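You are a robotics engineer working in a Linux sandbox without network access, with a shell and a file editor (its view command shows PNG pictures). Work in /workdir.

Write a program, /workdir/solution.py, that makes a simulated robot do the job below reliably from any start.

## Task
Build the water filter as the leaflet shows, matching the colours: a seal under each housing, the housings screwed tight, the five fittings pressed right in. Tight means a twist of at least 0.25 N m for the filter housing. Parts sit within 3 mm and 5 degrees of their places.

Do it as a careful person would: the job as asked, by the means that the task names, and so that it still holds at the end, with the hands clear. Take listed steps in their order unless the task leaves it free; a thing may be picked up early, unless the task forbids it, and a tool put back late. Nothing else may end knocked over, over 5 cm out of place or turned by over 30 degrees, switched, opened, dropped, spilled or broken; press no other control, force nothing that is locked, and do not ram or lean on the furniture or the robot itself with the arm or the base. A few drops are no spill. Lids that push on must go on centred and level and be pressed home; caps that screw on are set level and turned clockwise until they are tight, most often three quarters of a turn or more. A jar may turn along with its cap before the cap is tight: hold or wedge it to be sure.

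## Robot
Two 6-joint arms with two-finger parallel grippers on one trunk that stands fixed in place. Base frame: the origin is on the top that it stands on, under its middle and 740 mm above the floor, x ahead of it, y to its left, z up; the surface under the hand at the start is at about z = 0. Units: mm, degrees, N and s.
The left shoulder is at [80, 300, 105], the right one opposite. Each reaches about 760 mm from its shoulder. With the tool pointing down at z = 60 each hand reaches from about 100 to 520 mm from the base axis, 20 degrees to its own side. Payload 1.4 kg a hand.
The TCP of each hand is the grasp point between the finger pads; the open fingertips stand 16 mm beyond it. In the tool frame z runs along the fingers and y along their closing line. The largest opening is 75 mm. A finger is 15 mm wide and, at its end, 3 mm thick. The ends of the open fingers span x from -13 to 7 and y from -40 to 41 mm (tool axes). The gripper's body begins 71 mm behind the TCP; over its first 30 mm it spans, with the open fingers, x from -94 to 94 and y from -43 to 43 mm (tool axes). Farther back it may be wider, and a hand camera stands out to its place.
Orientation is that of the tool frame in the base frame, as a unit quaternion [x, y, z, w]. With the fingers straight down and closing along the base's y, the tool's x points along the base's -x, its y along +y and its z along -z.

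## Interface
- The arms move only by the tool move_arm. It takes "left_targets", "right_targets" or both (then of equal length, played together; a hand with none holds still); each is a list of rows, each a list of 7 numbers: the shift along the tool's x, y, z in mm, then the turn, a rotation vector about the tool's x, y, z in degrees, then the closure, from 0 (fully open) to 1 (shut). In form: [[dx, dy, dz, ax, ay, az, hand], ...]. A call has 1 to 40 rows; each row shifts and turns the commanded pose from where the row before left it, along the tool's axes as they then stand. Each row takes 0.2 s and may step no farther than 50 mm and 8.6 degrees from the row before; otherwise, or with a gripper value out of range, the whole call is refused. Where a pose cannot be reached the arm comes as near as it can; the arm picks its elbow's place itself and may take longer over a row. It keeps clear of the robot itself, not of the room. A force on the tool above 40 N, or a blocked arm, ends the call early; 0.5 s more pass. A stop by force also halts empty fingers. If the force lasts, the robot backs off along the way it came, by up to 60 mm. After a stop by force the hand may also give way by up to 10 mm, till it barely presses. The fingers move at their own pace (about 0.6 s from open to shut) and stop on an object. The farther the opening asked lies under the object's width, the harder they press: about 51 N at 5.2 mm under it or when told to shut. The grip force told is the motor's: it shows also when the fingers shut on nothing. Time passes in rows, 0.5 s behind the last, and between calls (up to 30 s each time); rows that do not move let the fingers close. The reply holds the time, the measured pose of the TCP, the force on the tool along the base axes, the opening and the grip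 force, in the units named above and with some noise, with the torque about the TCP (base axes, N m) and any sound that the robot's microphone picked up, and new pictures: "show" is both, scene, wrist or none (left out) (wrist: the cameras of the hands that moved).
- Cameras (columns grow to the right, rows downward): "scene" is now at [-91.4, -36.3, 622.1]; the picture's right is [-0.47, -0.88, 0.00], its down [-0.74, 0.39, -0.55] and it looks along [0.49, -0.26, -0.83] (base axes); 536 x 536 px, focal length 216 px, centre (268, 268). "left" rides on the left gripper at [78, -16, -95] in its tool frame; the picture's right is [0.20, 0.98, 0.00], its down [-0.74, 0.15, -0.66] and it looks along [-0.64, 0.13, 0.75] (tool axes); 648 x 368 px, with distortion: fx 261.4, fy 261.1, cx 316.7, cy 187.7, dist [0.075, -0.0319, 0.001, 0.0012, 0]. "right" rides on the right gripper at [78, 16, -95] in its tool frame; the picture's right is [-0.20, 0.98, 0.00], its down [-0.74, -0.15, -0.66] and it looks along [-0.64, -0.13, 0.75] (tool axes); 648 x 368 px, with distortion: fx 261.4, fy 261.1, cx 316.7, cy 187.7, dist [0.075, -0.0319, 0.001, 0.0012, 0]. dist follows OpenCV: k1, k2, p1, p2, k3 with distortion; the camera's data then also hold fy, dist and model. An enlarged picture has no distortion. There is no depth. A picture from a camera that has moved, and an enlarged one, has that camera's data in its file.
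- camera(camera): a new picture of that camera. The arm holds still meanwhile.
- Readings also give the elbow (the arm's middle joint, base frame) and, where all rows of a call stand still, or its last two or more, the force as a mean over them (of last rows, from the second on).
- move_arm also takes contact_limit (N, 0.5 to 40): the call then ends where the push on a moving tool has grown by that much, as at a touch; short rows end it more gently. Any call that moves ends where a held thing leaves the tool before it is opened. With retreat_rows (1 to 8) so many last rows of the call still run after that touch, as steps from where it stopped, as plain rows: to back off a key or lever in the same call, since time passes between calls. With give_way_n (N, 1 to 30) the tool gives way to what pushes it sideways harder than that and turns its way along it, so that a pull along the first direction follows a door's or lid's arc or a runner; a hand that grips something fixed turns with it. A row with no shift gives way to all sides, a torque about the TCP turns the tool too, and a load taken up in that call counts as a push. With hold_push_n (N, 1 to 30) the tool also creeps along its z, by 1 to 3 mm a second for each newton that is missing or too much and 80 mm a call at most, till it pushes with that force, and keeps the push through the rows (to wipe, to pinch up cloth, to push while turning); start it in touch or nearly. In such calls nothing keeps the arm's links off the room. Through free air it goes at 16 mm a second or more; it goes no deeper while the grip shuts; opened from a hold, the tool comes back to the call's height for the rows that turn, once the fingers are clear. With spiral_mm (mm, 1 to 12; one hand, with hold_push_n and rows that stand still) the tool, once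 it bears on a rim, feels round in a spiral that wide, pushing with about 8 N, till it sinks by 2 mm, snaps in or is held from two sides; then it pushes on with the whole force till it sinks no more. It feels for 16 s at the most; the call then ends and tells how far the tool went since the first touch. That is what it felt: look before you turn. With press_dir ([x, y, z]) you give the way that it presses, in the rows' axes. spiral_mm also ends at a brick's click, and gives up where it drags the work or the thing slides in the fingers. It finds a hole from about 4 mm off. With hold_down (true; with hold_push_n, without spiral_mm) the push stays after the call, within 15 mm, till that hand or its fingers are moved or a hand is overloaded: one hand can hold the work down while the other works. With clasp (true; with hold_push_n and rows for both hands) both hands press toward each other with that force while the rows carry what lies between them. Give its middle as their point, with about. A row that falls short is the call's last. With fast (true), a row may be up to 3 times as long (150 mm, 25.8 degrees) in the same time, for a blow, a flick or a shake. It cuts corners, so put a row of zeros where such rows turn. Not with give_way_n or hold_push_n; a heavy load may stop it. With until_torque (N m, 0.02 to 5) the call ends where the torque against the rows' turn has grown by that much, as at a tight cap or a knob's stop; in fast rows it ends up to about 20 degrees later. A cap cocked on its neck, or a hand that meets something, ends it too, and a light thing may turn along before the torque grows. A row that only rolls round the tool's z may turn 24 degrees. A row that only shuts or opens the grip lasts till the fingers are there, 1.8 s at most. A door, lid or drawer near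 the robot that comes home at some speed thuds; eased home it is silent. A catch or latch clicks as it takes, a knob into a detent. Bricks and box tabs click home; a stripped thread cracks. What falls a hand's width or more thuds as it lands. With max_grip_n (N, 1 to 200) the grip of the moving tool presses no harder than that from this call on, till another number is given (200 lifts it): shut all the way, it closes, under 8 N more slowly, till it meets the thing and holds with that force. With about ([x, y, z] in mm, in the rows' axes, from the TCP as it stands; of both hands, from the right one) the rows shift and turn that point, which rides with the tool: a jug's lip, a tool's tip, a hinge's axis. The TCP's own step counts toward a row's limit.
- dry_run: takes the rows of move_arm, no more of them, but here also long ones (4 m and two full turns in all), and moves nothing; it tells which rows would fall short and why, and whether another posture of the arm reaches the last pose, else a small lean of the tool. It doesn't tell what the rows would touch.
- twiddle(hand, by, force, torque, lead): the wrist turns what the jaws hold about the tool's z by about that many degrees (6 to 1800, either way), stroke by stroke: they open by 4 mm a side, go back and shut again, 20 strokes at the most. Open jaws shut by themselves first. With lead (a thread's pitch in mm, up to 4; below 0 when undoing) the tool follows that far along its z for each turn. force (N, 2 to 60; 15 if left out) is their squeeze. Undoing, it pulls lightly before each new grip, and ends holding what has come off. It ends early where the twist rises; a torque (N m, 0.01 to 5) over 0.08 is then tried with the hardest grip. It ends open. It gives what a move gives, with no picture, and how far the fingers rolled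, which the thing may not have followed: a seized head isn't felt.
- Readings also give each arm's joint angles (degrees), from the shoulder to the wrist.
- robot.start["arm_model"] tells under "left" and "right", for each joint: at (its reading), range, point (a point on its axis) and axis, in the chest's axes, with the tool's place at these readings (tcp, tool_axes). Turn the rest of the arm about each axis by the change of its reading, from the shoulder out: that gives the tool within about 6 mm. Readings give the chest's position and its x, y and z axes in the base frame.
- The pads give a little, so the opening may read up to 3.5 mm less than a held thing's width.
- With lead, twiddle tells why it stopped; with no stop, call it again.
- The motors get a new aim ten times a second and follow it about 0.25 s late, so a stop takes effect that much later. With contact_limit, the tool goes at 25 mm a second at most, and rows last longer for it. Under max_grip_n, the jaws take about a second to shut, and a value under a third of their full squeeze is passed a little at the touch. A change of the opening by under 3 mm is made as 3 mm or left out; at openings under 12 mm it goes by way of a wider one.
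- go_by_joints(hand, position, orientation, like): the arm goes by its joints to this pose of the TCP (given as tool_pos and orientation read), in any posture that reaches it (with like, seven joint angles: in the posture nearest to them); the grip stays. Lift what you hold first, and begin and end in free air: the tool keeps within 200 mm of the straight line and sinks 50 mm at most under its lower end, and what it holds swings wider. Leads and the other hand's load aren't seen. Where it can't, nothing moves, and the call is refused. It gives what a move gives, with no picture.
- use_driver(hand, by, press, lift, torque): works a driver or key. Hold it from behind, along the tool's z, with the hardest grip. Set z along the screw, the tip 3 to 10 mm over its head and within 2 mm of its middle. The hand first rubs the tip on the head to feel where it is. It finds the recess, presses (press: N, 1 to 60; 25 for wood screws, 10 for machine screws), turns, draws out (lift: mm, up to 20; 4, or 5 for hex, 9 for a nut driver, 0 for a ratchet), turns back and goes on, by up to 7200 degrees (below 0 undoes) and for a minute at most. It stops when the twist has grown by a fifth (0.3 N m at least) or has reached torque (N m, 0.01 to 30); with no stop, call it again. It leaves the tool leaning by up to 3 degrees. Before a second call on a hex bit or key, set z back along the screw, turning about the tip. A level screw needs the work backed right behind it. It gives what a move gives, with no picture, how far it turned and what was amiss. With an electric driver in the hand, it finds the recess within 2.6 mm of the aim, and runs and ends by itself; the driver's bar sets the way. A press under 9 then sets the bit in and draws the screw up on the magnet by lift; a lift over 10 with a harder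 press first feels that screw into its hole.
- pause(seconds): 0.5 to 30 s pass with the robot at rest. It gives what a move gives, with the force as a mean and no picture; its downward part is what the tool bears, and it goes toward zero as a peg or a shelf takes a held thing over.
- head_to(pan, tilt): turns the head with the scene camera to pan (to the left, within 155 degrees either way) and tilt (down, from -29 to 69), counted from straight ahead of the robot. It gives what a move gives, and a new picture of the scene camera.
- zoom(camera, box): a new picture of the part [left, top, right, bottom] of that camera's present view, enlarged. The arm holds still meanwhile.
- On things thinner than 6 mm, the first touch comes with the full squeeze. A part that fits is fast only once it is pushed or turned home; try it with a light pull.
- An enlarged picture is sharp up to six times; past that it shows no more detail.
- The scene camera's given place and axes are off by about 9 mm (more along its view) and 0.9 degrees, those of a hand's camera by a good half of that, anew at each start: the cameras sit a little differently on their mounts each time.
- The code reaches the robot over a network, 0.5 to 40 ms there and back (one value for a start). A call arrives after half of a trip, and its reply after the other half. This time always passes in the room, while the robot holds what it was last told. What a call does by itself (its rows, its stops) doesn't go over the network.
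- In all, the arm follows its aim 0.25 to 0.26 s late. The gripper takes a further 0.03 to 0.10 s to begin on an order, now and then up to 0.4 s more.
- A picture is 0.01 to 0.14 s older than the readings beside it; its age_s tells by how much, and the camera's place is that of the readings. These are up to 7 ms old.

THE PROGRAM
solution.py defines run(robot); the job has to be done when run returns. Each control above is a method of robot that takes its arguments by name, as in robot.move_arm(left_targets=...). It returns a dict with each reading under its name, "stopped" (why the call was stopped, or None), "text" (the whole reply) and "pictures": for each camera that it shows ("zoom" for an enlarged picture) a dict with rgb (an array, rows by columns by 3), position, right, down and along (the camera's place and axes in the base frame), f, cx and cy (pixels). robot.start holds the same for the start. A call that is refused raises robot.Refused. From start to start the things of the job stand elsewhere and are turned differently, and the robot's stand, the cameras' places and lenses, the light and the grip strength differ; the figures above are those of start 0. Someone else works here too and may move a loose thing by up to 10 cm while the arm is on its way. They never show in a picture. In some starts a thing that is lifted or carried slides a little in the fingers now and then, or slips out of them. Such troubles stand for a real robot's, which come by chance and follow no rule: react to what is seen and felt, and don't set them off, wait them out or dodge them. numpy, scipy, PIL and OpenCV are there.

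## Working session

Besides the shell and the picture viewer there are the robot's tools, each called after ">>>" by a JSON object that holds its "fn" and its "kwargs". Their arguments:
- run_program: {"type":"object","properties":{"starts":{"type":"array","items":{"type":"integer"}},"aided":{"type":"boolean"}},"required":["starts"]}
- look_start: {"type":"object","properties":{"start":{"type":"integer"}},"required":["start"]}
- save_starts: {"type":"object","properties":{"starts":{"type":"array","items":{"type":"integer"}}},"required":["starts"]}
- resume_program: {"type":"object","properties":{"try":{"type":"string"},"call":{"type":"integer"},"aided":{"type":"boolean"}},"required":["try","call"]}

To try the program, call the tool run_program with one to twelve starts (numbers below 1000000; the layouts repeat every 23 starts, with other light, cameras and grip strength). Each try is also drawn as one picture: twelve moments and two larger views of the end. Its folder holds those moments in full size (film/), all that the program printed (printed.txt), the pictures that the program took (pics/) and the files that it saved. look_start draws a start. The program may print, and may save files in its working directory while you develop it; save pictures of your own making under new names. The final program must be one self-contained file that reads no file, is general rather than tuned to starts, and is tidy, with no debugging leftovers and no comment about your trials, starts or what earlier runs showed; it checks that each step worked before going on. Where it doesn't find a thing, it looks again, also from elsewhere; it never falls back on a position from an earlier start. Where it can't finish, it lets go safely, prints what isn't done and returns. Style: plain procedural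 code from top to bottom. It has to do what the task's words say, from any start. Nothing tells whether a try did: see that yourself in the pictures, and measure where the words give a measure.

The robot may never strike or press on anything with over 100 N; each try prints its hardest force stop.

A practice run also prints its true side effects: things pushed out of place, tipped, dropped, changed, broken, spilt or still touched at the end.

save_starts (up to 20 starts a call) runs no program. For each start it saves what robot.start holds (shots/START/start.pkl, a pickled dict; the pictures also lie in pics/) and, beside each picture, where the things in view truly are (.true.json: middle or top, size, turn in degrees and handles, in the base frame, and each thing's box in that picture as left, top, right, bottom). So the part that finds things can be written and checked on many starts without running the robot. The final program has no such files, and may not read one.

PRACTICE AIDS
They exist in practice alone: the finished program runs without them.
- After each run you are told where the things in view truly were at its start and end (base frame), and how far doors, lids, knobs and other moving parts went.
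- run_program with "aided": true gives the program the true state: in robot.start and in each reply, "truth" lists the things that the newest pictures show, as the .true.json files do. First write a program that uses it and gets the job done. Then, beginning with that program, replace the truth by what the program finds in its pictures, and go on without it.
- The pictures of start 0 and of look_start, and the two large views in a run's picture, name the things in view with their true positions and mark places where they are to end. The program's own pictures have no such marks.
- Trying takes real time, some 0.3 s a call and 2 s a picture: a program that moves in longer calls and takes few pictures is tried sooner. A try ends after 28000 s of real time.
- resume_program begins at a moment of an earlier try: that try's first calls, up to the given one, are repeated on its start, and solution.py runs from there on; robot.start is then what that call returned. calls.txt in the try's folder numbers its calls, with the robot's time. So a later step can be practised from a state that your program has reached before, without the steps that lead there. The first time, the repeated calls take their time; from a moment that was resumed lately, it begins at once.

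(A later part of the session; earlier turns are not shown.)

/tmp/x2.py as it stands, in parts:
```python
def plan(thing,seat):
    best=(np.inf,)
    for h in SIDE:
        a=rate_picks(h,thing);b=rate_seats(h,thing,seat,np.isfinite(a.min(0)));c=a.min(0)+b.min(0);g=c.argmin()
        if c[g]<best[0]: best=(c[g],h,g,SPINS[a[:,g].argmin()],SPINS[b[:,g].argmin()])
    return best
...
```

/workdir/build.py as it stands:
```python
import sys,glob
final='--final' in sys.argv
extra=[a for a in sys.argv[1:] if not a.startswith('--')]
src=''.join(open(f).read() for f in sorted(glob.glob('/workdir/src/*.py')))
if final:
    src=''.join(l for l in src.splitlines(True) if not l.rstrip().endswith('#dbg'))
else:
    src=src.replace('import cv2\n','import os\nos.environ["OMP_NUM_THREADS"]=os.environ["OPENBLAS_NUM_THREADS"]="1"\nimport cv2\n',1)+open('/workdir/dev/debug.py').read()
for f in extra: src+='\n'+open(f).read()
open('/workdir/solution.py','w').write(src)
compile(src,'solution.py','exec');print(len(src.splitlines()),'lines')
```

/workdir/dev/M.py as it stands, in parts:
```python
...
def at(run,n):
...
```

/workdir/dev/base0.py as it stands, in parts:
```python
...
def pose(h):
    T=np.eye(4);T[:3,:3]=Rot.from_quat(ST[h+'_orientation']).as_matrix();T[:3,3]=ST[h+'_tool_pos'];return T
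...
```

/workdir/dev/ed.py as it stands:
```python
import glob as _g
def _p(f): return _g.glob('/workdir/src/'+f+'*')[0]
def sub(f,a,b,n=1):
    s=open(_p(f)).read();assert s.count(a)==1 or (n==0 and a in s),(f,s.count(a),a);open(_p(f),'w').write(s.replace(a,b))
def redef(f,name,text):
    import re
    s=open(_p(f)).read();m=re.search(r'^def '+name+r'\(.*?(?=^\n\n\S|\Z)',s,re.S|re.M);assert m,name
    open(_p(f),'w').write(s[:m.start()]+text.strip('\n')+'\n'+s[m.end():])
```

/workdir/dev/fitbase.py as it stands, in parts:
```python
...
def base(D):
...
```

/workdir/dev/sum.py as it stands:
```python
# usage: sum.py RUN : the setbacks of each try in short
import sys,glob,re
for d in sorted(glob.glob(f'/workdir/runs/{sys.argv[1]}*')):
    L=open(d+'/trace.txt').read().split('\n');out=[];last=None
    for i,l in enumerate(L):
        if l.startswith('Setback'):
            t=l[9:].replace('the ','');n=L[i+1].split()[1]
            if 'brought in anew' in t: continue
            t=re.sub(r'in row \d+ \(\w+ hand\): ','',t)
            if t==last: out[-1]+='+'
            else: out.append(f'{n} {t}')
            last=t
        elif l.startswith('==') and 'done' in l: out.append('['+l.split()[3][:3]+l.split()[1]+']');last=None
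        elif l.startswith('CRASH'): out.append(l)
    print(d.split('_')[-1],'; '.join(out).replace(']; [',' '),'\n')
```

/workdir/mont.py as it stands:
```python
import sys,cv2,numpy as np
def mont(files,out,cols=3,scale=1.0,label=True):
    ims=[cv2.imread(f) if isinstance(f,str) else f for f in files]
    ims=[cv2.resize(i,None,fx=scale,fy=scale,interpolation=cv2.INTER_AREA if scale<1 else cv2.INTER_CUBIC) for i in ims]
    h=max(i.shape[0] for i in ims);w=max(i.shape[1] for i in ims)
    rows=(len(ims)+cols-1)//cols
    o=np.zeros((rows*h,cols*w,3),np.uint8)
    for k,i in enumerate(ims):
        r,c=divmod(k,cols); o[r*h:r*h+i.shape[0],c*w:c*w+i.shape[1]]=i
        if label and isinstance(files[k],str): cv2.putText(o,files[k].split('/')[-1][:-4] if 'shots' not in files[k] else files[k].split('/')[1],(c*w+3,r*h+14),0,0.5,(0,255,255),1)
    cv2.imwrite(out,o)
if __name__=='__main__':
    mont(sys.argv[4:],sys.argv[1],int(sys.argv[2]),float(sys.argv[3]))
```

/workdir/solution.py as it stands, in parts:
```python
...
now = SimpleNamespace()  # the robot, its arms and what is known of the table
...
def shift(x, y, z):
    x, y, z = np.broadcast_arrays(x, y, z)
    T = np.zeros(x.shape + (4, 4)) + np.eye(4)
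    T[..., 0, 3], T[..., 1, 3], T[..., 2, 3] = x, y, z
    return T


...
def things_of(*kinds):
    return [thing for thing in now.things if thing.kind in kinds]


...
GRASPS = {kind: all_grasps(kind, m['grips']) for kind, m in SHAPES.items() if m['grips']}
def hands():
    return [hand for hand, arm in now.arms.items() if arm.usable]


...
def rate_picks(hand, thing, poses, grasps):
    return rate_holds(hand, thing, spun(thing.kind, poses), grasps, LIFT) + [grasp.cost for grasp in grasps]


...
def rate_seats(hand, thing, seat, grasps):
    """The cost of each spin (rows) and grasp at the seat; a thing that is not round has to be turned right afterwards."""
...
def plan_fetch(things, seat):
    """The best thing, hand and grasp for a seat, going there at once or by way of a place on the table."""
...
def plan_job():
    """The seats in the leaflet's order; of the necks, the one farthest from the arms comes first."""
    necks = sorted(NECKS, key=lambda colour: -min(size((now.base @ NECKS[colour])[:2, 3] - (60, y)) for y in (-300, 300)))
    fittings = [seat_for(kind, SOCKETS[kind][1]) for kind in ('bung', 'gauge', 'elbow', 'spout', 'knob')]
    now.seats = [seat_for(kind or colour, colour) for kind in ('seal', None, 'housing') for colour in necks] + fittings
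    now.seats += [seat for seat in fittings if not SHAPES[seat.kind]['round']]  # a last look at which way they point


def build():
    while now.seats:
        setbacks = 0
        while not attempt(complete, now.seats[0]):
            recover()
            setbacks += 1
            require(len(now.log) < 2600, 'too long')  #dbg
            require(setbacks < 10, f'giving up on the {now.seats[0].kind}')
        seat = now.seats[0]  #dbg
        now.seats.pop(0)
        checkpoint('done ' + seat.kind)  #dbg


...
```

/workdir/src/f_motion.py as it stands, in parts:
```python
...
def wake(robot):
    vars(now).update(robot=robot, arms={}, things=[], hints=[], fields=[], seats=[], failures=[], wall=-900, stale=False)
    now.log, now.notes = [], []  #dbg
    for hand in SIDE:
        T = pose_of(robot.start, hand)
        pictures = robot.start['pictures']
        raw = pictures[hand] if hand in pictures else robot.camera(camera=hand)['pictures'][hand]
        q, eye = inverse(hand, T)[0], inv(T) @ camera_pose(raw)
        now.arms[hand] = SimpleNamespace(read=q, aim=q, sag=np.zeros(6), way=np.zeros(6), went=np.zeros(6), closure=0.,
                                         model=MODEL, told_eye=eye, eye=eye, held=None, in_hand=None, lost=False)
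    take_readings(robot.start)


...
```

```bash
cd /workdir && python - <<'E'
exec(open('/workdir/dev/ed.py').read())
sub('f', "failures=[], wall=-900, stale=False)", "failures=[], wall=-900, stale=False,\n                     goal=('right', np.eye(4)))")
sub('z', "len(now.log) < 2600", "len(now.log) < 1600")
E
cat > dev/names.py <<'E'
# undefined global names and unused top-level names in solution.py
import builtins,dis,types,sys
src=open('/workdir/solution.py').read();code=compile(src,'s','exec')
stored={i.argval for i in dis.get_instructions(code) if i.opname in('STORE_NAME','STORE_GLOBAL')}
used=set()
def walk(c,top=False):
    for i in dis.get_instructions(c):
        if i.opname in('LOAD_GLOBAL','LOAD_NAME'):
            used.add(i.argval)
            if i.argval not in stored and not hasattr(builtins,i.argval): print('undefined',i.argval,c.co_name)
    for k in c.co_consts:
        if isinstance(k,types.CodeType): walk(k)
walk(code);print('unused',stored-used-{'run','__doc__'})
E
python build.py --final && python dev/names.py; python build.py
cat > dev/scan.py <<'E'
# offline: the planning costs of each seat in turn, from 'prepared' states
exec(open('/workdir/dev/M.py').read())
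import io,contextlib
cv2.setNumThreads(1)
for run in sys.argv[1:]:
    d=glob.glob('/workdir/runs/'+run+'*')[0]
    n=[int(l.split()[1]) for l in open(d+'/trace.txt') if l.startswith('==') and 'prepared' in l]
    if not n: continue
    at(run,n[0]);plan_job();out=[]
    for seat in now.seats[:14]:
        loose=[t for t in things_of(seat.kind) if not t.seat]
        if not loose: out.append(seat.kind[:3]+' none');continue
        t0=time.time();plan=plan_fetch(loose,seat)
        g=GRASPS[seat.kind];s=min(rate_seats(h,loose[0],seat,g).min() for h in hands())
        pk=min(rate_picks(h,t,t.pose,g).min() for h in hands() for t in loose)
        th=plan.thing if plan else loose[0]
        out.append(f"{seat.kind[:3]} "+(f"{plan.cost:.0f}{'r'*(plan.place is not None)}{'o'*plan.grasp.odd}" if plan else 'X')+(f'({pk:.0f}+{s:.0f})' if not plan or plan.cost>8 else ''))
        th.seat=seat;seat.thing=th;th.pose=now.base@seat.pose@shift(0,0,5*(seat.kind=='housing'))
    print(run,now.base[:2,3].round(),round(np.degrees(np.arctan2(now.base[1,0],now.base[0,0]))),' | '.join(out),flush=True)
E
(OMP_NUM_THREADS=1 OPENBLAS_NUM_THREADS=1 nohup python dev/scan.py 043_start2{3,4,5,6,7,8,9} 043_start3{0,1,2,3,4} 030_start9 030_start15 030_start22 036_start0 036_start13 036_start17 > /tmp/scan.txt 2>&1 &) ; sleep 45; cat /tmp/scan.txt
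```

```text
2159 lines
unused {'angle_between'}
2256 lines
043_start23 [ 289. -327.] -89 sea -0 | sea -0 | sea -0 | ora 0 | yel 0 | bla 0 | hou 0 | hou 6r | hou 17r(0+1) | bun 17r(1+1) | gau 11(6+2) | elb 19ro(32+1) | spo 11(1+3) | kno 22ro(inf+9)
```

>>> {"fn": "run_program", "kwargs": {"starts": [35,36,37,38,39,40,41,42,43,44,45,46]}}

```text
start 35: the program ran to its end; ended at 1932 s after 912 calls; force stops 0; side effects: none; picture: runs/045_start35/film.png
truly, at the start (base frame, mm): filter base middle [298.0, -150.0, 27.0], turned -93.0 degrees; seal ring middle [426.0, -78.0, 19.0], turned 90.0 degrees; sediment cartridge middle [506.0, 73.0, 48.0], turned 111.0 degrees; seal ring middle [426.0, -165.0, 19.0], turned 90.0 degrees; carbon cartridge middle [265.0, 59.0, 48.0], turned 130.0 degrees; seal ring middle [426.0, -252.0, 19.0], turned 90.0 degrees; resin cartridge middle [112.0, -155.0, 48.0], turned 12.0 degrees; filter housing middle [126.0, -33.0, 28.0], turned 165.0 degrees; filter housing middle [430.0, 46.0, 28.0], turned 95.0 degrees; filter housing middle [544.0, 155.0, 28.0], turned -162.0 degrees; inlet elbow middle [426.0, -429.0, 8.0], turned 69.0 degrees; pressure gauge middle [495.0, -274.0, 19.0], turned -99.0 degrees; drain bung middle [190.0, -197.0, 11.0], turned 71.0 degrees; tap knob middle [503.0, -179.0, 15.0], turned -128.0 degrees; spark plug middle [398.0, 292.0, 38.0], turned 90.0 degrees; pilot nozzle middle [398.0, 250.0, 38.0], turned 90.0 degrees
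truly, at the end (base frame, mm): filter base middle [297.0, -150.0, 27.0], turned -93.0 degrees; seal ring middle [331.0, -64.0, 33.0], turned -84.0 degrees; sediment cartridge middle [331.0, -64.0, 78.0], turned 56.0 degrees; carbon cartridge middle [327.0, -152.0, 78.0], turned -132.0 degrees; seal ring middle [323.0, -238.0, 32.0], turned -4.0 degrees; resin cartridge middle [322.0, -239.0, 78.0], turned -11.0 degrees; filter housing middle [323.0, -238.0, 88.0], turned -139.0 degrees; filter housing middle [327.0, -152.0, 88.0], turned -9.0 degrees; filter housing middle [331.0, -65.0, 88.0], turned 169.0 degrees; inlet elbow middle [249.0, -40.0, 54.0], turned -93.0 degrees; pressure gauge middle [253.0, -94.0, 52.0], turned -74.0 degrees; drain bung middle [251.0, -148.0, 50.0], turned 115.0 degrees; tap knob middle [249.0, -202.0, 52.0], turned 163.0 degrees; swan spout middle [217.0, -254.0, 102.0], turned -92.0 degrees
the right arm was stopped in row 6 (right hand): the arm was blocked (hand on something outside)
 calls 912 cpu 186

start 36: the program ran to its end; ended at 2341 s after 1063 calls; force stops 0; side effects: none; picture: runs/045_start36/film.png
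truly, at the start (base frame, mm): filter base middle [215.0, -94.0, 27.0], turned 178.0 degrees; seal ring middle [436.0, -13.0, 19.0], turned 91.0 degrees; sediment cartridge middle [398.0, 71.0, 48.0], turned -138.0 degrees; seal ring middle [438.0, -100.0, 19.0], turned 91.0 degrees; carbon cartridge middle [494.0, 102.0, 48.0], turned -139.0 degrees; seal ring middle [440.0, -187.0, 19.0], turned 91.0 degrees; resin cartridge middle [324.0, 68.0, 48.0], turned 56.0 degrees; filter housing middle [119.0, 154.0, 28.0], turned -145.0 degrees; filter housing middle [239.0, 65.0, 53.0], turned 121.0 degrees; filter housing middle [501.0, 190.0, 28.0], turned 22.0 degrees; inlet elbow middle [322.0, -409.0, 8.0], turned 10.0 degrees; pressure gauge middle [173.0, -274.0, 19.0], turned -111.0 degrees; drain bung middle [390.0, -404.0, 11.0], turned 36.0 degrees; tap knob middle [463.0, -425.0, 15.0], turned -38.0 degrees; swan spout middle [286.0, -355.0, 75.0], turned -84.0 degrees; pilot nozzle middle [398.0, 300.0, 38.0], turned 90.0 degrees
truly, at the end (base frame, mm): filter base middle [215.0, -94.0, 27.0], turned 178.0 degrees; sediment cartridge middle [300.0, -127.0, 78.0], turned -174.0 degrees; seal ring middle [301.0, -126.0, 32.0], turned -77.0 degrees; carbon cartridge middle [213.0, -124.0, 78.0], turned 179.0 degrees; seal ring middle [215.0, -123.0, 32.0], turned -35.0 degrees; resin cartridge middle [127.0, -121.0, 78.0], turned -107.0 degrees; filter housing middle [127.0, -121.0, 88.0], turned 78.0 degrees; filter housing middle [301.0, -127.0, 88.0], turned 82.0 degrees; filter housing middle [214.0, -124.0, 88.0], turned 101.0 degrees; inlet elbow middle [325.0, -44.0, 54.0], turned 177.0 degrees; pressure gauge middle [270.0, -50.0, 52.0],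 turned 39.0 degrees; drain bung middle [217.0, -48.0, 49.0], turned 40.0 degrees; tap knob middle [162.0, -46.0, 52.0], turned 14.0 degrees; swan spout middle [108.0, -16.0, 101.0], turned 179.0 degrees
the right arm could not reach a place
the right arm was stopped in row 22 (right hand): the held thing left the tool
the bung has slipped out
the fingers missed the elbow
the fingers missed the elbow
the fingers missed the elbow
 calls 1063 cpu 365

start 37: the program ran to its end; ended at 1328 s after 453 calls; force stops 0; side effects: none; picture: runs/045_start37/film.png
truly, at the start (base frame, mm): filter base middle [303.0, -120.0, 27.0], turned -88.0 degrees; seal ring middle [449.0, -57.0, 19.0], turned 92.0 degrees; sediment cartridge middle [511.0, 216.0, 48.0], turned -23.0 degrees; seal ring middle [452.0, -144.0, 19.0], turned 92.0 degrees; carbon cartridge middle [398.0, 120.0, 48.0], turned 88.0 degrees; seal ring middle [454.0, -231.0, 19.0], turned 92.0 degrees; resin cartridge middle [101.0, 124.0, 48.0], turned -78.0 degrees; filter housing middle [262.0, 88.0, 28.0], turned -35.0 degrees; filter housing middle [285.0, 179.0, 28.0], turned 174.0 degrees; filter housing middle [492.0, 95.0, 28.0], turned 89.0 degrees; inlet elbow middle [167.0, -295.0, 8.0], turned 179.0 degrees; pressure gauge middle [147.0, -42.0, 19.0], turned 142.0 degrees; drain bung middle [149.0, -208.0, 11.0], turned 130.0 degrees; tap knob middle [238.0, -311.0, 15.0], turned -7.0 degrees; swan spout middle [270.0, -362.0, 75.0], turned -96.0 degrees; pilot nozzle middle [398.0, 300.0, 38.0], turned 90.0 degrees
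truly, at the end (base frame, mm): filter base middle [303.0, -120.0, 27.0], turned -88.0 degrees; seal ring middle [334.0, -118.0, 33.0], turned -105.0 degrees; sediment cartridge middle [511.0, 216.0, 48.0], turned -23.0 degrees; seal ring middle [329.0, -32.0, 33.0], turned 102.0 degrees; carbon cartridge middle [398.0, 120.0, 48.0], turned 88.0 degrees; seal ring middle [382.0, -201.0, 24.0], turned 70.0 degrees; resin cartridge middle [101.0, 124.0, 48.0], turned -78.0 degrees; filter housing middle [262.0, 88.0, 28.0], turned -35.0 degrees; filter housing middle [285.0, 179.0, 28.0], turned 174.0 degrees; filter housing middle [492.0, 95.0, 28.0], turned 89.0 degrees; inlet elbow middle [167.0, -295.0, 8.0], turned 179.0 degrees; pressure gauge middle [147.0, -42.0, 19.0], turned 142.0 degrees; drain bung middle [149.0, -208.0, 11.0], turned 130.0 degrees; tap knob middle [238.0, -311.0, 15.0], turned -7.0 degrees; swan spout middle [270.0, -362.0, 75.0], turned -96.0 degrees
the right arm was stopped in row 20 (right hand): the held thing left the tool
the seal has slipped out
no seal is to be found
no seal is to be found
no seal is to be found
no seal is to be found
Not done: the seal at the orange seat
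 calls 453 cpu 178

start 38: the program ran to its end; ended at 3526 s after 1224 calls; force stops 0; side effects: none; picture: runs/045_start38/film.png
truly, at the start (base frame, mm): filter base middle [293.0, -115.0, 27.0], turned -90.0 degrees; seal ring middle [428.0, -34.0, 19.0], turned 87.0 degrees; sediment cartridge middle [165.0, 54.0, 48.0], turned -97.0 degrees; seal ring middle [423.0, -120.0, 19.0], turned 87.0 degrees; carbon cartridge middle [105.0, -11.0, 48.0], turned -17.0 degrees; seal ring middle [417.0, -207.0, 19.0], turned 87.0 degrees; resin cartridge middle [122.0, -114.0, 48.0], turned -163.0 degrees; filter housing middle [261.0, 174.0, 28.0], turned 69.0 degrees; filter housing middle [373.0, 93.0, 28.0], turned -178.0 degrees; filter housing middle [489.0, 183.0, 28.0], turned -109.0 degrees; inlet elbow middle [176.0, -297.0, 8.0], turned -154.0 degrees; pressure gauge middle [441.0, -373.0, 27.0], turned 10.0 degrees; drain bung middle [185.0, -122.0, 11.0], turned -10.0 degrees; tap knob middle [502.0, -257.0, 15.0], turned -71.0 degrees; swan spout middle [231.0, -377.0, 75.0], turned -89.0 degrees; pilot nozzle middle [398.0, 300.0, 38.0], turned 90.0 degrees
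truly, at the end (base frame, mm): filter base middle [293.0, -115.0, 27.0], turned -90.0 degrees; seal ring middle [323.0, -201.0, 33.0], turned -142.0 degrees; sediment cartridge middle [323.0, -28.0, 78.0], turned -53.0 degrees; seal ring middle [323.0, -114.0, 32.0], turned -41.0 degrees; carbon cartridge middle [322.0, -115.0, 78.0], turned -36.0 degrees; seal ring middle [322.0, -28.0, 32.0], turned 171.0 degrees; resin cartridge middle [322.0, -202.0, 78.0], turned 180.0 degrees; filter housing middle [323.0, -115.0, 88.0], turned -12.0 degrees; filter housing middle [323.0, -28.0, 88.0], turned -178.0 degrees; filter housing middle [323.0, -202.0, 88.0], turned -146.0 degrees; inlet elbow middle [239.0, -7.0, 54.0], turned -90.0 degrees; pressure gauge middle [247.0, -61.0, 52.0], turned 133.0 degrees; drain bung middle [247.0, -115.0, 50.0], turned 151.0 degrees; tap knob middle [247.0, -169.0, 52.0], turned 29.0 degrees; swan spout middle [218.0, -222.0, 101.0], turned -90.0 degrees
the right arm was stopped in row 4 (right hand): the arm was blocked (hand on something outside)
no gauge is to be found
no gauge is to be found
no gauge is to be found
no gauge is to be found
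no gauge is to be found
 calls 1224 cpu 898

start 39: the program ran to its end; ended at 1966 s after 932 calls; force stops 0; side effects: none; picture: runs/045_start39/film.png
truly, at the start (base frame, mm): filter base middle [299.0, -102.0, 27.0], turned -87.0 degrees; seal ring middle [426.0, -28.0, 19.0], turned 90.0 degrees; sediment cartridge middle [123.0, -70.0, 48.0], turned -106.0 degrees; seal ring middle [426.0, -115.0, 19.0], turned 90.0 degrees; carbon cartridge middle [493.0, -95.0, 48.0], turned -173.0 degrees; seal ring middle [426.0, -202.0, 19.0], turned 90.0 degrees; resin cartridge middle [440.0, 57.0, 48.0], turned -17.0 degrees; filter housing middle [170.0, 162.0, 28.0], turned 116.0 degrees; filter housing middle [303.0, 148.0, 28.0], turned -84.0 degrees; filter housing middle [494.0, 216.0, 28.0], turned 32.0 degrees; inlet elbow middle [497.0, -256.0, 8.0], turned -2.0 degrees; pressure gauge middle [401.0, -399.0, 19.0], turned -29.0 degrees; drain bung middle [294.0, -419.0, 11.0], turned -19.0 degrees; tap knob middle [466.0, -409.0, 15.0], turned -39.0 degrees; swan spout middle [268.0, -336.0, 75.0], turned -95.0 degrees; pilot nozzle middle [398.0, 300.0, 38.0], turned 90.0 degrees
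truly, at the end (base frame, mm): filter base middle [300.0, -102.0, 27.0], turned -87.0 degrees; sediment cartridge middle [325.0, -14.0, 78.0], turned 104.0 degrees; seal ring middle [335.0, -187.0, 32.0], turned -76.0 degrees; carbon cartridge middle [329.0, -100.0, 78.0], turned 117.0 degrees; seal ring middle [325.0, -14.0, 32.0], turned 112.0 degrees; resin cartridge middle [334.0, -188.0, 78.0], turned -19.0 degrees; filter housing middle [325.0, -14.0, 88.0], turned 55.0 degrees; filter housing middle [330.0, -100.0, 88.0], turned -80.0 degrees; filter housing middle [334.0, -187.0, 88.0], turned -134.0 degrees; inlet elbow middle [241.0, 4.0, 54.0], turned -88.0 degrees; pressure gauge middle [251.0, -50.0, 52.0], turned 71.0 degrees; drain bung middle [254.0, -104.0, 49.0], turned -107.0 degrees; tap knob middle [256.0, -158.0, 52.0], turned 108.0 degrees; swan spout middle [232.0, -213.0, 101.0], turned -88.0 degrees
a place is out of reach
the right arm was stopped in row 6 (right hand): the arm was blocked (hand on something outside)
the right arm could not reach a place
 calls 932 cpu 235

start 40: the program ran to its end; ended at 2262 s after 1015 calls; force stops 1, the hardest at 40 N; side effects: none; picture: runs/045_start40/film.png
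truly, at the start (base frame, mm): filter base middle [251.0, -321.0, 27.0], turned -90.0 degrees; seal ring middle [406.0, -244.0, 19.0], turned 90.0 degrees; sediment cartridge middle [309.0, -139.0, 48.0], turned 54.0 degrees; seal ring middle [406.0, -331.0, 19.0], turned 90.0 degrees; carbon cartridge middle [243.0, -85.0, 48.0], turned -174.0 degrees; seal ring middle [405.0, -418.0, 19.0], turned 90.0 degrees; resin cartridge middle [486.0, -28.0, 48.0], turned 80.0 degrees; filter housing middle [120.0, -129.0, 28.0], turned 21.0 degrees; filter housing middle [325.0, -24.0, 53.0], turned 93.0 degrees; filter housing middle [406.0, -29.0, 53.0], turned 80.0 degrees; inlet elbow middle [435.0, -609.0, 8.0], turned -5.0 degrees; pressure gauge middle [58.0, -428.0, 19.0], turned 107.0 degrees; tap knob middle [516.0, -576.0, 15.0], turned -139.0 degrees; swan spout middle [247.0, -561.0, 75.0], turned -91.0 degrees; seal board middle [406.0, -331.0, 9.0], turned -90.0 degrees; jet manifold middle [430.0, 300.0, 13.0], turned -90.0 degrees
truly, at the end (base frame, mm): filter base middle [251.0, -321.0, 27.0], turned -90.0 degrees; seal ring middle [281.0, -407.0, 33.0], turned -4.0 degrees; sediment cartridge middle [280.0, -234.0, 78.0], turned 44.0 degrees; seal ring middle [281.0, -234.0, 32.0], turned 0.0 degrees; carbon cartridge middle [280.0, -321.0, 78.0], turned 56.0 degrees; seal ring middle [281.0, -321.0, 32.0], turned -4.0 degrees; resin cartridge middle [281.0, -408.0, 78.0], turned -6.0 degrees; filter housing middle [281.0, -321.0, 88.0], turned 9.0 degrees; filter housing middle [281.0, -234.0, 88.0], turned 120.0 degrees; filter housing middle [281.0, -408.0, 88.0], turned 21.0 degrees; inlet elbow middle [197.0, -213.0, 54.0], turned -89.0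 degrees; pressure gauge middle [205.0, -267.0, 52.0], turned -11.0 degrees; drain bung middle [205.0, -321.0, 49.0], turned -105.0 degrees; tap knob middle [516.0, -576.0, 15.0], turned -139.0 degrees; swan spout middle [271.0, -450.0, 33.0], turned 81.0 degrees
the right arm was stopped in row 12 (right hand): the force on the tool passed its limit at 40 N (the readings are from after the stop)
the black has to be brought in anew
the housing has caught on the cartridge
the housing has to be brought in anew
the housing does not go in
the housing has to be brought in anew
Not done: the spout at the grey seat
 calls 1015 cpu 386

start 41: the program ran to its end; ended at 2784 s after 1143 calls; force stops 0; side effects: none; picture: runs/045_start41/film.png
truly, at the start (base frame, mm): filter base middle [302.0, -126.0, 27.0], turned -92.0 degrees; seal ring middle [428.0, 12.0, 19.0], turned 92.0 degrees; sediment cartridge middle [160.0, 182.0, 48.0], turned -54.0 degrees; seal ring middle [431.0, -75.0, 19.0], turned 92.0 degrees; carbon cartridge middle [158.0, -59.0, 48.0], turned 118.0 degrees; seal ring middle [434.0, -162.0, 19.0], turned 92.0 degrees; resin cartridge middle [158.0, -141.0, 48.0], turned 61.0 degrees; filter housing middle [157.0, 98.0, 28.0], turned -3.0 degrees; filter housing middle [331.0, 147.0, 28.0], turned 8.0 degrees; filter housing middle [471.0, 137.0, 28.0], turned 54.0 degrees; inlet elbow middle [388.0, -415.0, 8.0], turned 110.0 degrees; pressure gauge middle [503.0, -76.0, 19.0], turned -76.0 degrees; drain bung middle [217.0, -320.0, 11.0], turned -127.0 degrees; swan spout middle [296.0, -357.0, 75.0], turned -92.0 degrees; pilot nozzle middle [398.0, 300.0, 38.0], turned 90.0 degrees; flame probe middle [398.0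, 258.0, 38.0], turned 90.0 degrees
truly, at the end (base frame, mm): filter base middle [302.0, -125.0, 27.0], turned -92.0 degrees; sediment cartridge middle [334.0, -39.0, 78.0], turned -118.0 degrees; carbon cartridge middle [332.0, -126.0, 78.0], turned 86.0 degrees; resin cartridge middle [330.0, -213.0, 78.0], turned 49.0 degrees; filter housing middle [335.0, -39.0, 88.0], turned 143.0 degrees; filter housing middle [332.0, -126.0, 88.0], turned -110.0 degrees; filter housing middle [330.0, -213.0, 88.0], turned -168.0 degrees; inlet elbow middle [252.0, -16.0, 54.0], turned -92.0 degrees; pressure gauge middle [258.0, -70.0, 52.0], turned -80.0 degrees; drain bung middle [256.0, -124.0, 49.0], turned -160.0 degrees; tap knob middle [257.0, -408.0, 19.0], turned -179.0 degrees; swan spout middle [225.0, -234.0, 101.0], turned -89.0 degrees
the right arm was stopped in row 3 (right hand): the arm was blocked
the fingers missed the knob
the fingers missed the knob
the left arm was stopped in row 2 (left hand): the arm was blocked
the fingers missed the knob
the fingers missed the knob
Not done: the knob at the green seat
 calls 1143 cpu 442

start 42: the program ran to its end; ended at 2842 s after 1150 calls; force stops 0; side effects: none; picture: runs/045_start42/film.png
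truly, at the start (base frame, mm): filter base middle [195.0, -144.0, 27.0], turned 166.0 degrees; seal ring middle [417.0, -2.0, 19.0], turned 90.0 degrees; sediment cartridge middle [176.0, 22.0, 48.0], turned 154.0 degrees; seal ring middle [417.0, -89.0, 19.0], turned 90.0 degrees; carbon cartridge middle [387.0, 164.0, 48.0], turned 34.0 degrees; seal ring middle [416.0, -176.0, 19.0], turned 90.0 degrees; resin cartridge middle [300.0, 159.0, 48.0], turned 28.0 degrees; filter housing middle [101.0, 103.0, 28.0], turned -11.0 degrees; filter housing middle [378.0, 93.0, 53.0], turned 85.0 degrees; filter housing middle [497.0, 187.0, 28.0], turned 171.0 degrees; inlet elbow middle [192.0, -312.0, 8.0], turned -101.0 degrees; pressure gauge middle [522.0, -430.0, 19.0], turned 148.0 degrees; drain bung middle [509.0, -362.0, 11.0], turned 176.0 degrees; tap knob middle [493.0, -168.0, 15.0], turned 175.0 degrees; swan spout middle [240.0, -365.0, 75.0], turned -85.0 degrees; pilot nozzle middle [398.0, 300.0, 38.0], turned 90.0 degrees
truly, at the end (base frame, mm): filter base middle [195.0, -143.0, 27.0], turned 166.0 degrees; seal ring middle [104.0, -151.0, 32.0], turned -66.0 degrees; sediment cartridge middle [272.0, -194.0, 78.0], turned 169.0 degrees; seal ring middle [188.0, -172.0, 33.0], turned -39.0 degrees; carbon cartridge middle [188.0, -172.0, 78.0], turned 56.0 degrees; seal ring middle [273.0, -192.0, 32.0], turned 9.0 degrees; resin cartridge middle [103.0, -151.0, 78.0], turned -52.0 degrees; filter housing middle [188.0, -172.0, 88.0], turned 94.0 degrees; filter housing middle [272.0, -193.0, 88.0], turned 64.0 degrees; filter housing middle [103.0, -151.0, 88.0], turned 165.0 degrees; inlet elbow middle [313.0, -117.0, 54.0], turned 165.0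 degrees; pressure gauge middle [259.0, -112.0, 52.0], turned 161.0 degrees; drain bung middle [206.0, -98.0, 49.0], turned 66.0 degrees; tap knob middle [154.0, -85.0, 52.0], turned 16.0 degrees; swan spout middle [106.0, -45.0, 102.0], turned 168.0 degrees
a place is out of reach
the black has to be brought in anew
the left arm could not reach a place
the gauge does not keep still
 calls 1150 cpu 695

start 43: the program ran to its end; ended at 2629 s after 1024 calls; force stops 0; side effects: bn sensor was pushed out of place; picture: runs/045_start43/film.png
truly, at the start (base frame, mm): filter base middle [293.0, -217.0, 27.0], turned -92.0 degrees; seal ring middle [414.0, -133.0, 19.0], turned 94.0 degrees; sediment cartridge middle [223.0, 31.0, 48.0], turned -177.0 degrees; seal ring middle [419.0, -220.0, 19.0], turned 94.0 degrees; carbon cartridge middle [155.0, -246.0, 48.0], turned -150.0 degrees; seal ring middle [425.0, -307.0, 19.0], turned 94.0 degrees; resin cartridge middle [98.0, -164.0, 48.0], turned 58.0 degrees; filter housing middle [102.0, 108.0, 28.0], turned -76.0 degrees; filter housing middle [335.0, -11.0, 28.0], turned -12.0 degrees; filter housing middle [481.0, 42.0, 28.0], turned 113.0 degrees; inlet elbow middle [346.0, -531.0, 8.0], turned -156.0 degrees; pressure gauge middle [503.0, -197.0, 19.0], turned 180.0 degrees; tap knob middle [457.0, -506.0, 15.0], turned 122.0 degrees; swan spout middle [259.0, -460.0, 75.0], turned -88.0 degrees; spark plug middle [398.0, 242.0, 38.0], turned 90.0 degrees; pilot nozzle middle [398.0, 200.0, 38.0], turned 90.0 degrees
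truly, at the end (base frame, mm): filter base middle [290.0, -216.0, 27.0], turned -90.0 degrees; sediment cartridge middle [320.0, -129.0, 78.0], turned 176.0 degrees; carbon cartridge middle [320.0, -216.0, 78.0], turned 115.0 degrees; resin cartridge middle [320.0, -303.0, 78.0], turned -3.0 degrees; filter housing middle [321.0, -129.0, 88.0], turned 174.0 degrees; filter housing middle [320.0, -216.0, 88.0], turned -104.0 degrees; filter housing middle [320.0, -303.0, 88.0], turned -132.0 degrees; inlet elbow middle [346.0, -531.0, 8.0], turned -156.0 degrees; pressure gauge middle [503.0, -197.0, 19.0], turned 180.0 degrees; drain bung middle [734.0, -471.0, 11.0], turned 24.0 degrees; tap knob middle [457.0, -506.0, 15.0], turned 122.0 degrees; swan spout middle [258.0, -460.0, 75.0], turned -88.0 degrees
the bung does not keep still
the fingers missed the bung
the fingers missed the bung
the bung does not keep still
the bung does not keep still
the fingers missed the bung
Not done: the bung at the red seat
 calls 1024 cpu 629

start 44: the program ran to its end; ended at 1701 s after 797 calls; force stops 0; side effects: none; picture: runs/045_start44/film.png
truly, at the start (base frame, mm): filter base middle [287.0, -206.0, 27.0], turned -87.0 degrees; seal ring middle [426.0, -128.0, 19.0], turned 90.0 degrees; sediment cartridge middle [106.0, -177.0, 48.0], turned -109.0 degrees; seal ring middle [426.0, -215.0, 19.0], turned 90.0 degrees; carbon cartridge middle [473.0, -55.0, 48.0], turned 138.0 degrees; seal ring middle [426.0, -302.0, 19.0], turned 90.0 degrees; resin cartridge middle [508.0, -203.0, 48.0], turned 112.0 degrees; filter housing middle [134.0, 83.0, 28.0], turned 51.0 degrees; filter housing middle [318.0, 25.0, 53.0], turned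 103.0 degrees; filter housing middle [451.0, 25.0, 28.0], turned 172.0 degrees; inlet elbow middle [494.0, -529.0, 8.0], turned -8.0 degrees; pressure gauge middle [505.0, -295.0, 19.0], turned -16.0 degrees; drain bung middle [171.0, -183.0, 11.0], turned -51.0 degrees; swan spout middle [206.0, -496.0, 75.0], turned -84.0 degrees; spark plug middle [398.0, 242.0, 38.0], turned 90.0 degrees; pilot nozzle middle [398.0, 200.0, 38.0], turned 90.0 degrees
truly, at the end (base frame, mm): filter base middle [287.0, -206.0, 27.0], turned -87.0 degrees; sediment cartridge middle [312.0, -117.0, 78.0], turned 36.0 degrees; seal ring middle [323.0, -291.0, 32.0], turned -44.0 degrees; carbon cartridge middle [317.0, -204.0, 78.0], turned 62.0 degrees; seal ring middle [318.0, -204.0, 32.0], turned -73.0 degrees; resin cartridge middle [322.0, -292.0, 78.0], turned -138.0 degrees; filter housing middle [317.0, -205.0, 88.0], turned -98.0 degrees; filter housing middle [313.0, -118.0, 88.0], turned 118.0 degrees; filter housing middle [322.0, -291.0, 88.0], turned -136.0 degrees; inlet elbow middle [228.0, -101.0, 54.0], turned -87.0 degrees; pressure gauge middle [238.0, -155.0, 52.0], turned 19.0 degrees; drain bung middle [241.0, -209.0, 49.0], turned -108.0 degrees; tap knob middle [244.0, -263.0, 52.0], turned 154.0 degrees; swan spout middle [219.0, -318.0, 101.0], turned -86.0 degrees
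a place is out of reach
 calls 797 cpu 152

start 45: the program ran to its end; ended at 1929 s after 888 calls; force stops 0; side effects: none; picture: runs/045_start45/film.png
truly, at the start (base frame, mm): filter base middle [293.0, -115.0, 27.0], turned -90.0 degrees; seal ring middle [426.0, -28.0, 19.0], turned 90.0 degrees; sediment cartridge middle [138.0, -73.0, 48.0], turned 131.0 degrees; seal ring middle [426.0, -115.0, 19.0], turned 90.0 degrees; carbon cartridge middle [512.0, 23.0, 48.0], turned 30.0 degrees; seal ring middle [426.0, -202.0, 19.0], turned 90.0 degrees; resin cartridge middle [273.0, 86.0, 48.0], turned -132.0 degrees; filter housing middle [144.0, 61.0, 28.0], turned -22.0 degrees; filter housing middle [362.0, 106.0, 28.0], turned 146.0 degrees; filter housing middle [475.0, 154.0, 28.0], turned 40.0 degrees; inlet elbow middle [499.0, -261.0, 8.0], turned -90.0 degrees; pressure gauge middle [609.0, -357.0, 19.0], turned -109.0 degrees; drain bung middle [494.0, -111.0, 11.0], turned -88.0 degrees; tap knob middle [413.0, -408.0, 15.0], turned -66.0 degrees; swan spout middle [258.0, -360.0, 75.0], turned -90.0 degrees; pilot nozzle middle [398.0, 300.0, 38.0], turned 90.0 degrees
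truly, at the end (base frame, mm): filter base middle [293.0, -115.0, 27.0], turned -90.0 degrees; seal ring middle [323.0, -202.0, 32.0], turned -130.0 degrees; sediment cartridge middle [323.0, -28.0, 78.0], turned 157.0 degrees; seal ring middle [323.0, -115.0, 32.0], turned -19.0 degrees; carbon cartridge middle [322.0, -115.0, 78.0], turned -9.0 degrees; seal ring middle [323.0, -29.0, 32.0], turned -170.0 degrees; resin cartridge middle [323.0, -202.0, 78.0], turned 113.0 degrees; filter housing middle [323.0, -115.0, 88.0], turned -62.0 degrees; filter housing middle [323.0, -28.0, 88.0], turned 62.0 degrees; filter housing middle [323.0, -202.0, 88.0], turned -147.0 degrees; inlet elbow middle [240.0, -7.0, 54.0], turned -90.0 degrees; pressure gauge middle [247.0, -61.0, 52.0], turned 17.0 degrees; drain bung middle [247.0, -115.0, 49.0], turned -179.0 degrees; tap knob middle [247.0, -169.0, 52.0], turned 135.0 degrees; swan spout middle [219.0, -223.0, 101.0], turned -91.0 degrees
the fingers missed the knob
the fingers missed the knob
 calls 888 cpu 218

start 46: the program ran to its end; ended at 2028 s after 939 calls; force stops 0; side effects: none; picture: runs/045_start46/film.png
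truly, at the start (base frame, mm): filter base middle [293.0, -329.0, 27.0], turned -89.0 degrees; seal ring middle [426.0, -228.0, 19.0], turned 90.0 degrees; sediment cartridge middle [390.0, -115.0, 48.0], turned 70.0 degrees; seal ring middle [426.0, -315.0, 19.0], turned 90.0 degrees; carbon cartridge middle [463.0, -138.0, 48.0], turned -157.0 degrees; seal ring middle [426.0, -402.0, 19.0], turned 90.0 degrees; resin cartridge middle [214.0, -130.0, 48.0], turned -51.0 degrees; filter housing middle [68.0, -138.0, 28.0], turned -34.0 degrees; filter housing middle [285.0, -32.0, 28.0], turned 89.0 degrees; filter housing middle [495.0, -49.0, 53.0], turned 114.0 degrees; inlet elbow middle [468.0, -449.0, 8.0], turned 57.0 degrees; drain bung middle [501.0, -388.0, 11.0], turned 149.0 degrees; tap knob middle [164.0, -310.0, 15.0], turned 177.0 degrees; swan spout middle [258.0, -560.0, 75.0], turned -90.0 degrees; jet manifold middle [430.0, 300.0, 13.0], turned -90.0 degrees; seal board middle [426.0, -315.0, 9.0], turned -90.0 degrees
truly, at the end (base frame, mm): filter base middle [293.0, -329.0, 27.0], turned -89.0 degrees; seal ring middle [323.0, -327.0, 32.0], turned 95.0 degrees; sediment cartridge middle [321.0, -241.0, 78.0], turned 58.0 degrees; carbon cartridge middle [322.0, -328.0, 78.0], turned 104.0 degrees; seal ring middle [325.0, -415.0, 32.0], turned 0.0 degrees; resin cartridge middle [324.0, -415.0, 78.0], turned -75.0 degrees; filter housing middle [323.0, -328.0, 88.0], turned -115.0 degrees; filter housing middle [321.0, -241.0, 88.0], turned 178.0 degrees; filter housing middle [325.0, -415.0, 88.0], turned 60.0 degrees; inlet elbow middle [237.0, -222.0, 54.0], turned -90.0 degrees; pressure gauge middle [246.0, -276.0, 52.0],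 turned -93.0 degrees; drain bung middle [247.0, -330.0, 50.0], turned 67.0 degrees; tap knob middle [248.0, -384.0, 52.0], turned 135.0 degrees; swan spout middle [222.0, -441.0, 101.0], turned -83.0 degrees
the knob has slid in the fingers
the knob has to be brought in anew
the left arm was stopped in row 23 (left hand): the arm was blocked
 calls 939 cpu 192
```

```bash
cd /workdir && cat /tmp/scan.txt && python dev/sum.py 045 | cut -c1-900
```

```text
043_start23 [ 289. -327.] -89 sea -0 | sea -0 | sea -0 | ora 0 | yel 0 | bla 0 | hou 0 | hou 6r | hou 17r(0+1) | bun 17r(1+1) | gau 11(6+2) | elb 19ro(32+1) | spo 11(1+3) | kno 22ro(inf+9)
043_start24 [ 293. -118.] -91 sea -0 | sea -0 | sea -0 | yel 0 | bla 0 | ora 0 | hou 1 | hou 6r | hou 6r | bun 11(1+1) | gau 61ro(inf+1) | elb 16r(1+1) | spo 9(1+1) | kno 12ro(13+1)
043_start25 [ 294. -319.] -91 sea -0 | sea -0 | sea -0 | ora 0 | yel 0 | bla 0 | hou 3 | hou 5r | hou 18r(0+2) | bun 17r(1+1) | gau 13ro(52+2) | elb 22ro(19+1) | spo 10(1+2) | kno 22ro(inf+8)
043_start26 [ 275. -170.] -92 sea -0 | sea -0 | sea -0 | yel 0 | bla 0 | ora 1 | hou 0 | hou 7r | hou 6r | bun 16ro(inf+1) | gau 8(5+0) | elb 42ro(inf+1) | spo 8 | kno 10r(1+1)
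043_start27 [ 278. -109.] 87 sea -0 | sea -0 | sea -0 | ora 0 | bla 0 | yel 1 | hou 5 | hou 4 | hou 13r(0+1) | bun 15r(1+1) | gau 1 | elb 22r(1+1) | spo 15(5+3) | kno 21ro(inf+1)
043_start28 [ 290. -222.] -89 sea -0 | sea -0 | sea -0 | yel 0 | bla 0 | ora 1 | hou 0 | hou 6r | hou 9r(1+1) | bun 18ro(inf+1) | gau 65ro(inf+0) | elb 19ro(67+1) | spo 10(1+1) | kno 16ro(30+1)
043_start29 [299. -80.] -91 sea -0 | sea -0 | sea -0 | yel 0 | bla 0 | ora 0 | hou 1 | hou 3 | hou 10r(0+1) | bun 17ro(inf+1) | gau 20ro(inf+0) | elb 12(1+2) | spo 6 | kno 10r(0+1)
043_start30 [ 289. -123.] -89 sea -0 | sea -0 | sea 1 | yel 0 | bla 0 | ora 0 | hou 1 | hou 6r | hou 11r(1+2) | bun 16r(5+1) | gau 4 | elb 12(1+1) | spo 10(1+1) | kno 12ro(inf+1)
043_start31 [ 223. -118.] 102 sea -0 | sea -0 | sea -0 | ora 0 | bla 0 | yel 1 | hou 0 | hou 6r | hou 28r(0+3) | bun 12r(1+1) | gau none | elb 21ro(inf+1) | spo 6 | kno 14ro(inf+1)
043_start32 [ 284. -163.] -90 sea -0 | sea -0 | sea -0 | yel 1 | bla 1 | ora 0 | hou 2 | hou 6r | hou 10r(0+1) | bun 16ro(inf+1) | gau none | elb 19r(3+1) | spo 6 | kno 13ro(25+1)
043_start33 [ 306. -311.] -92 sea X(inf+inf) | sea X(inf+3) | sea X(inf+inf) | ora 47r(0+inf) | yel 5 | bla 31(1+23) | hou 47r(0+inf) | hou 11r(0+6) | hou 49r(1+44) | bun X(inf+9) | gau X(inf+7) | elb X(inf+6) | spo X(inf+20) | kno 34ro(inf+12)
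043_start34 [ 273. -116.] 87 sea -0 | sea -0 | sea -0 | ora 0 | bla 0 | yel 0 | hou 0 | hou 5 | hou 7r | bun 16r(1+1) | gau 1 | elb 30ro(inf+1) | spo 6 | kno 13ro(inf+1)
030_start9 [ 285. -162.] -90 sea -0 | sea -0 | sea -0 | yel 0 | bla 0 | ora 0 | hou 2 | hou 7r | hou 6r | bun 12r(1+1) | gau 1 | elb 19r(4+1) | spo 6 | kno 9r(1+1)
030_start15 [ 299. -118.] -90 sea -0 | sea -0 | sea -0 | yel 0 | bla 0 | ora 0 | hou 2 | hou 5r | hou 7r | bun 7 | gau none | elb 19ro(inf+1) | spo 6 | kno 5
030_start22 [ 284. -119.] -90 sea -0 | sea -0 | sea -0 | yel 0 | bla 0 | ora 0 | hou 2 | hou 7r | hou 10r(0+2) | bun 9(1+1) | gau 12ro(19+0) | elb 19ro(62+1) | spo 9(1+1) | kno 14ro(83+1)
036_start0 [ 287. -329.] -90 sea 46r(-0+inf) | sea 46r(-0+inf) | sea 46r(-0+inf) | ora 47r(0+inf) | yel 46r(0+inf) | bla 48r(0+inf) | hou 4 | hou 8r | hou 21r(1+3) | bun 17r(1+1) | gau 10(5+2) | elb 19ro(36+1) | spo 11(1+3) | kno 23ro(inf+9)
036_start13 [220. -92.] 178 sea 47r(-0+inf) | sea 47r(-0+inf) | sea 47r(-0+inf) | yel 47r(0+inf) | bla 47r(0+inf) | ora 46r(0+inf) | hou 4 | hou 12r(0+3) | hou 18r(0+8) | bun 20r(8+1) | gau 3 | elb 24ro(inf+1) | spo 6 | kno 14ro(inf+0)
start35 [sea70 sea90 sea112 yel136 bla160 ora181 hou344 hou483 hou615]; 661 right arm was stopped arm was blocked (hand on something outside); [bun679 gau702 elb781 spo829 kno900 elb904 spo909] 

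start36 [sea74 sea101 sea122 yel146 bla171 ora193 hou310]; 319 right arm could not reach a place; [hou491 hou633]; 644 right arm was stopped held thing left tool; 645 bung has slipped out; [bun717 gau742]; 752 fingers missed elbow++++++; [elb918 spo947 kno1043 elb1046 spo1062] 

start37 [sea67 sea89]; 99 right arm was stopped held thing left tool; 100 seal has slipped out; 151 no seal is to be found++++++++; 450 giving up on seal 

start38 [sea88 sea108 sea128 yel165 bla187 ora206 hou342 hou489 hou643]; 673 right arm was stopped arm was blocked (hand on something outside); [bun691]; 728 no gauge is to be found++++++; [gau984 elb1088 spo1134 kno1205 elb1208 spo1223] 

start39 [sea70 sea89 sea109 yel137 bla159 ora186 hou333 hou481]; 512 a place is out of reach; [hou633]; 689 right arm was stopped arm was blocked (hand on something outside); [bun707 gau732]; 828 right arm could not reach a place; [elb839 spo889 kno929 elb930 spo931] 

start40 [sea105 sea127 sea146 ora177 yel199]; 217 right arm was stopped force on tool passed its limit at 40 N (readings are from after stop); [bla234 hou354 hou470]; 505 housing has caught on cartridge; 557 housing does not go in; 581 housing has caught on cartridge; [hou693 bun751 gau795]; 807 right arm was stopped held thing left tool; 808 elbow has slipped out; [elb888]; 908 spout has slid in fingers; 999 spout is not in its socket; 1008 spout cannot be reached+++++++; 1015 giving up on spout 

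start41 [sea90 sea109 sea129 yel151 bla174 ora193 hou314 hou464 hou598]; 645 right arm was stopped arm was blocked; [bun667 gau690 elb766 spo826]; 972 fingers missed knob+; 1019 left arm was stopped arm was blocked; 1047 fingers missed knob+++; 1120 knob cannot be reached; 1131 fingers missed knob+; 1142 giving up on knob 

start42 [sea66 sea86 sea108 yel130]; 142 a place is out of reach; [bla175 ora200 hou318]; 344 left arm could not reach a place; [hou437 hou580 bun635]; 824 gauge does not keep still; [gau943 elb1029 spo1079 kno1123 elb1144 spo1147] 

start43 [sea92 sea111 sea130 yel151 bla174 ora196 hou331 hou483 hou619]; 653 bung does not keep still; 678 fingers missed bung+; 728 bung does not keep still+; 770 fingers missed bung++; 988 bung does not keep still+; 1023 giving up on bung 

start44 [sea77 sea98 sea120 yel147 bla171 ora192 hou316 hou458 hou580 bun604 gau634 elb702 spo743]; 757 a place is out of reach; [kno783 elb789 spo794] 

start45 [sea68 sea88 sea107 yel129 bla153 ora177 hou300 hou438 hou576 bun614 gau664 elb736 spo798]; 806 fingers missed knob+; [kno885 elb886 spo887] 

start46 [sea71 sea91 sea111 ora133 yel153 bla174 hou295 hou427 hou564 bun627 gau664 elb740 spo853]; 879 knob has slid in fingers; 906 left arm was stopped arm was blocked; [kno923 elb924 spo936] 
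```

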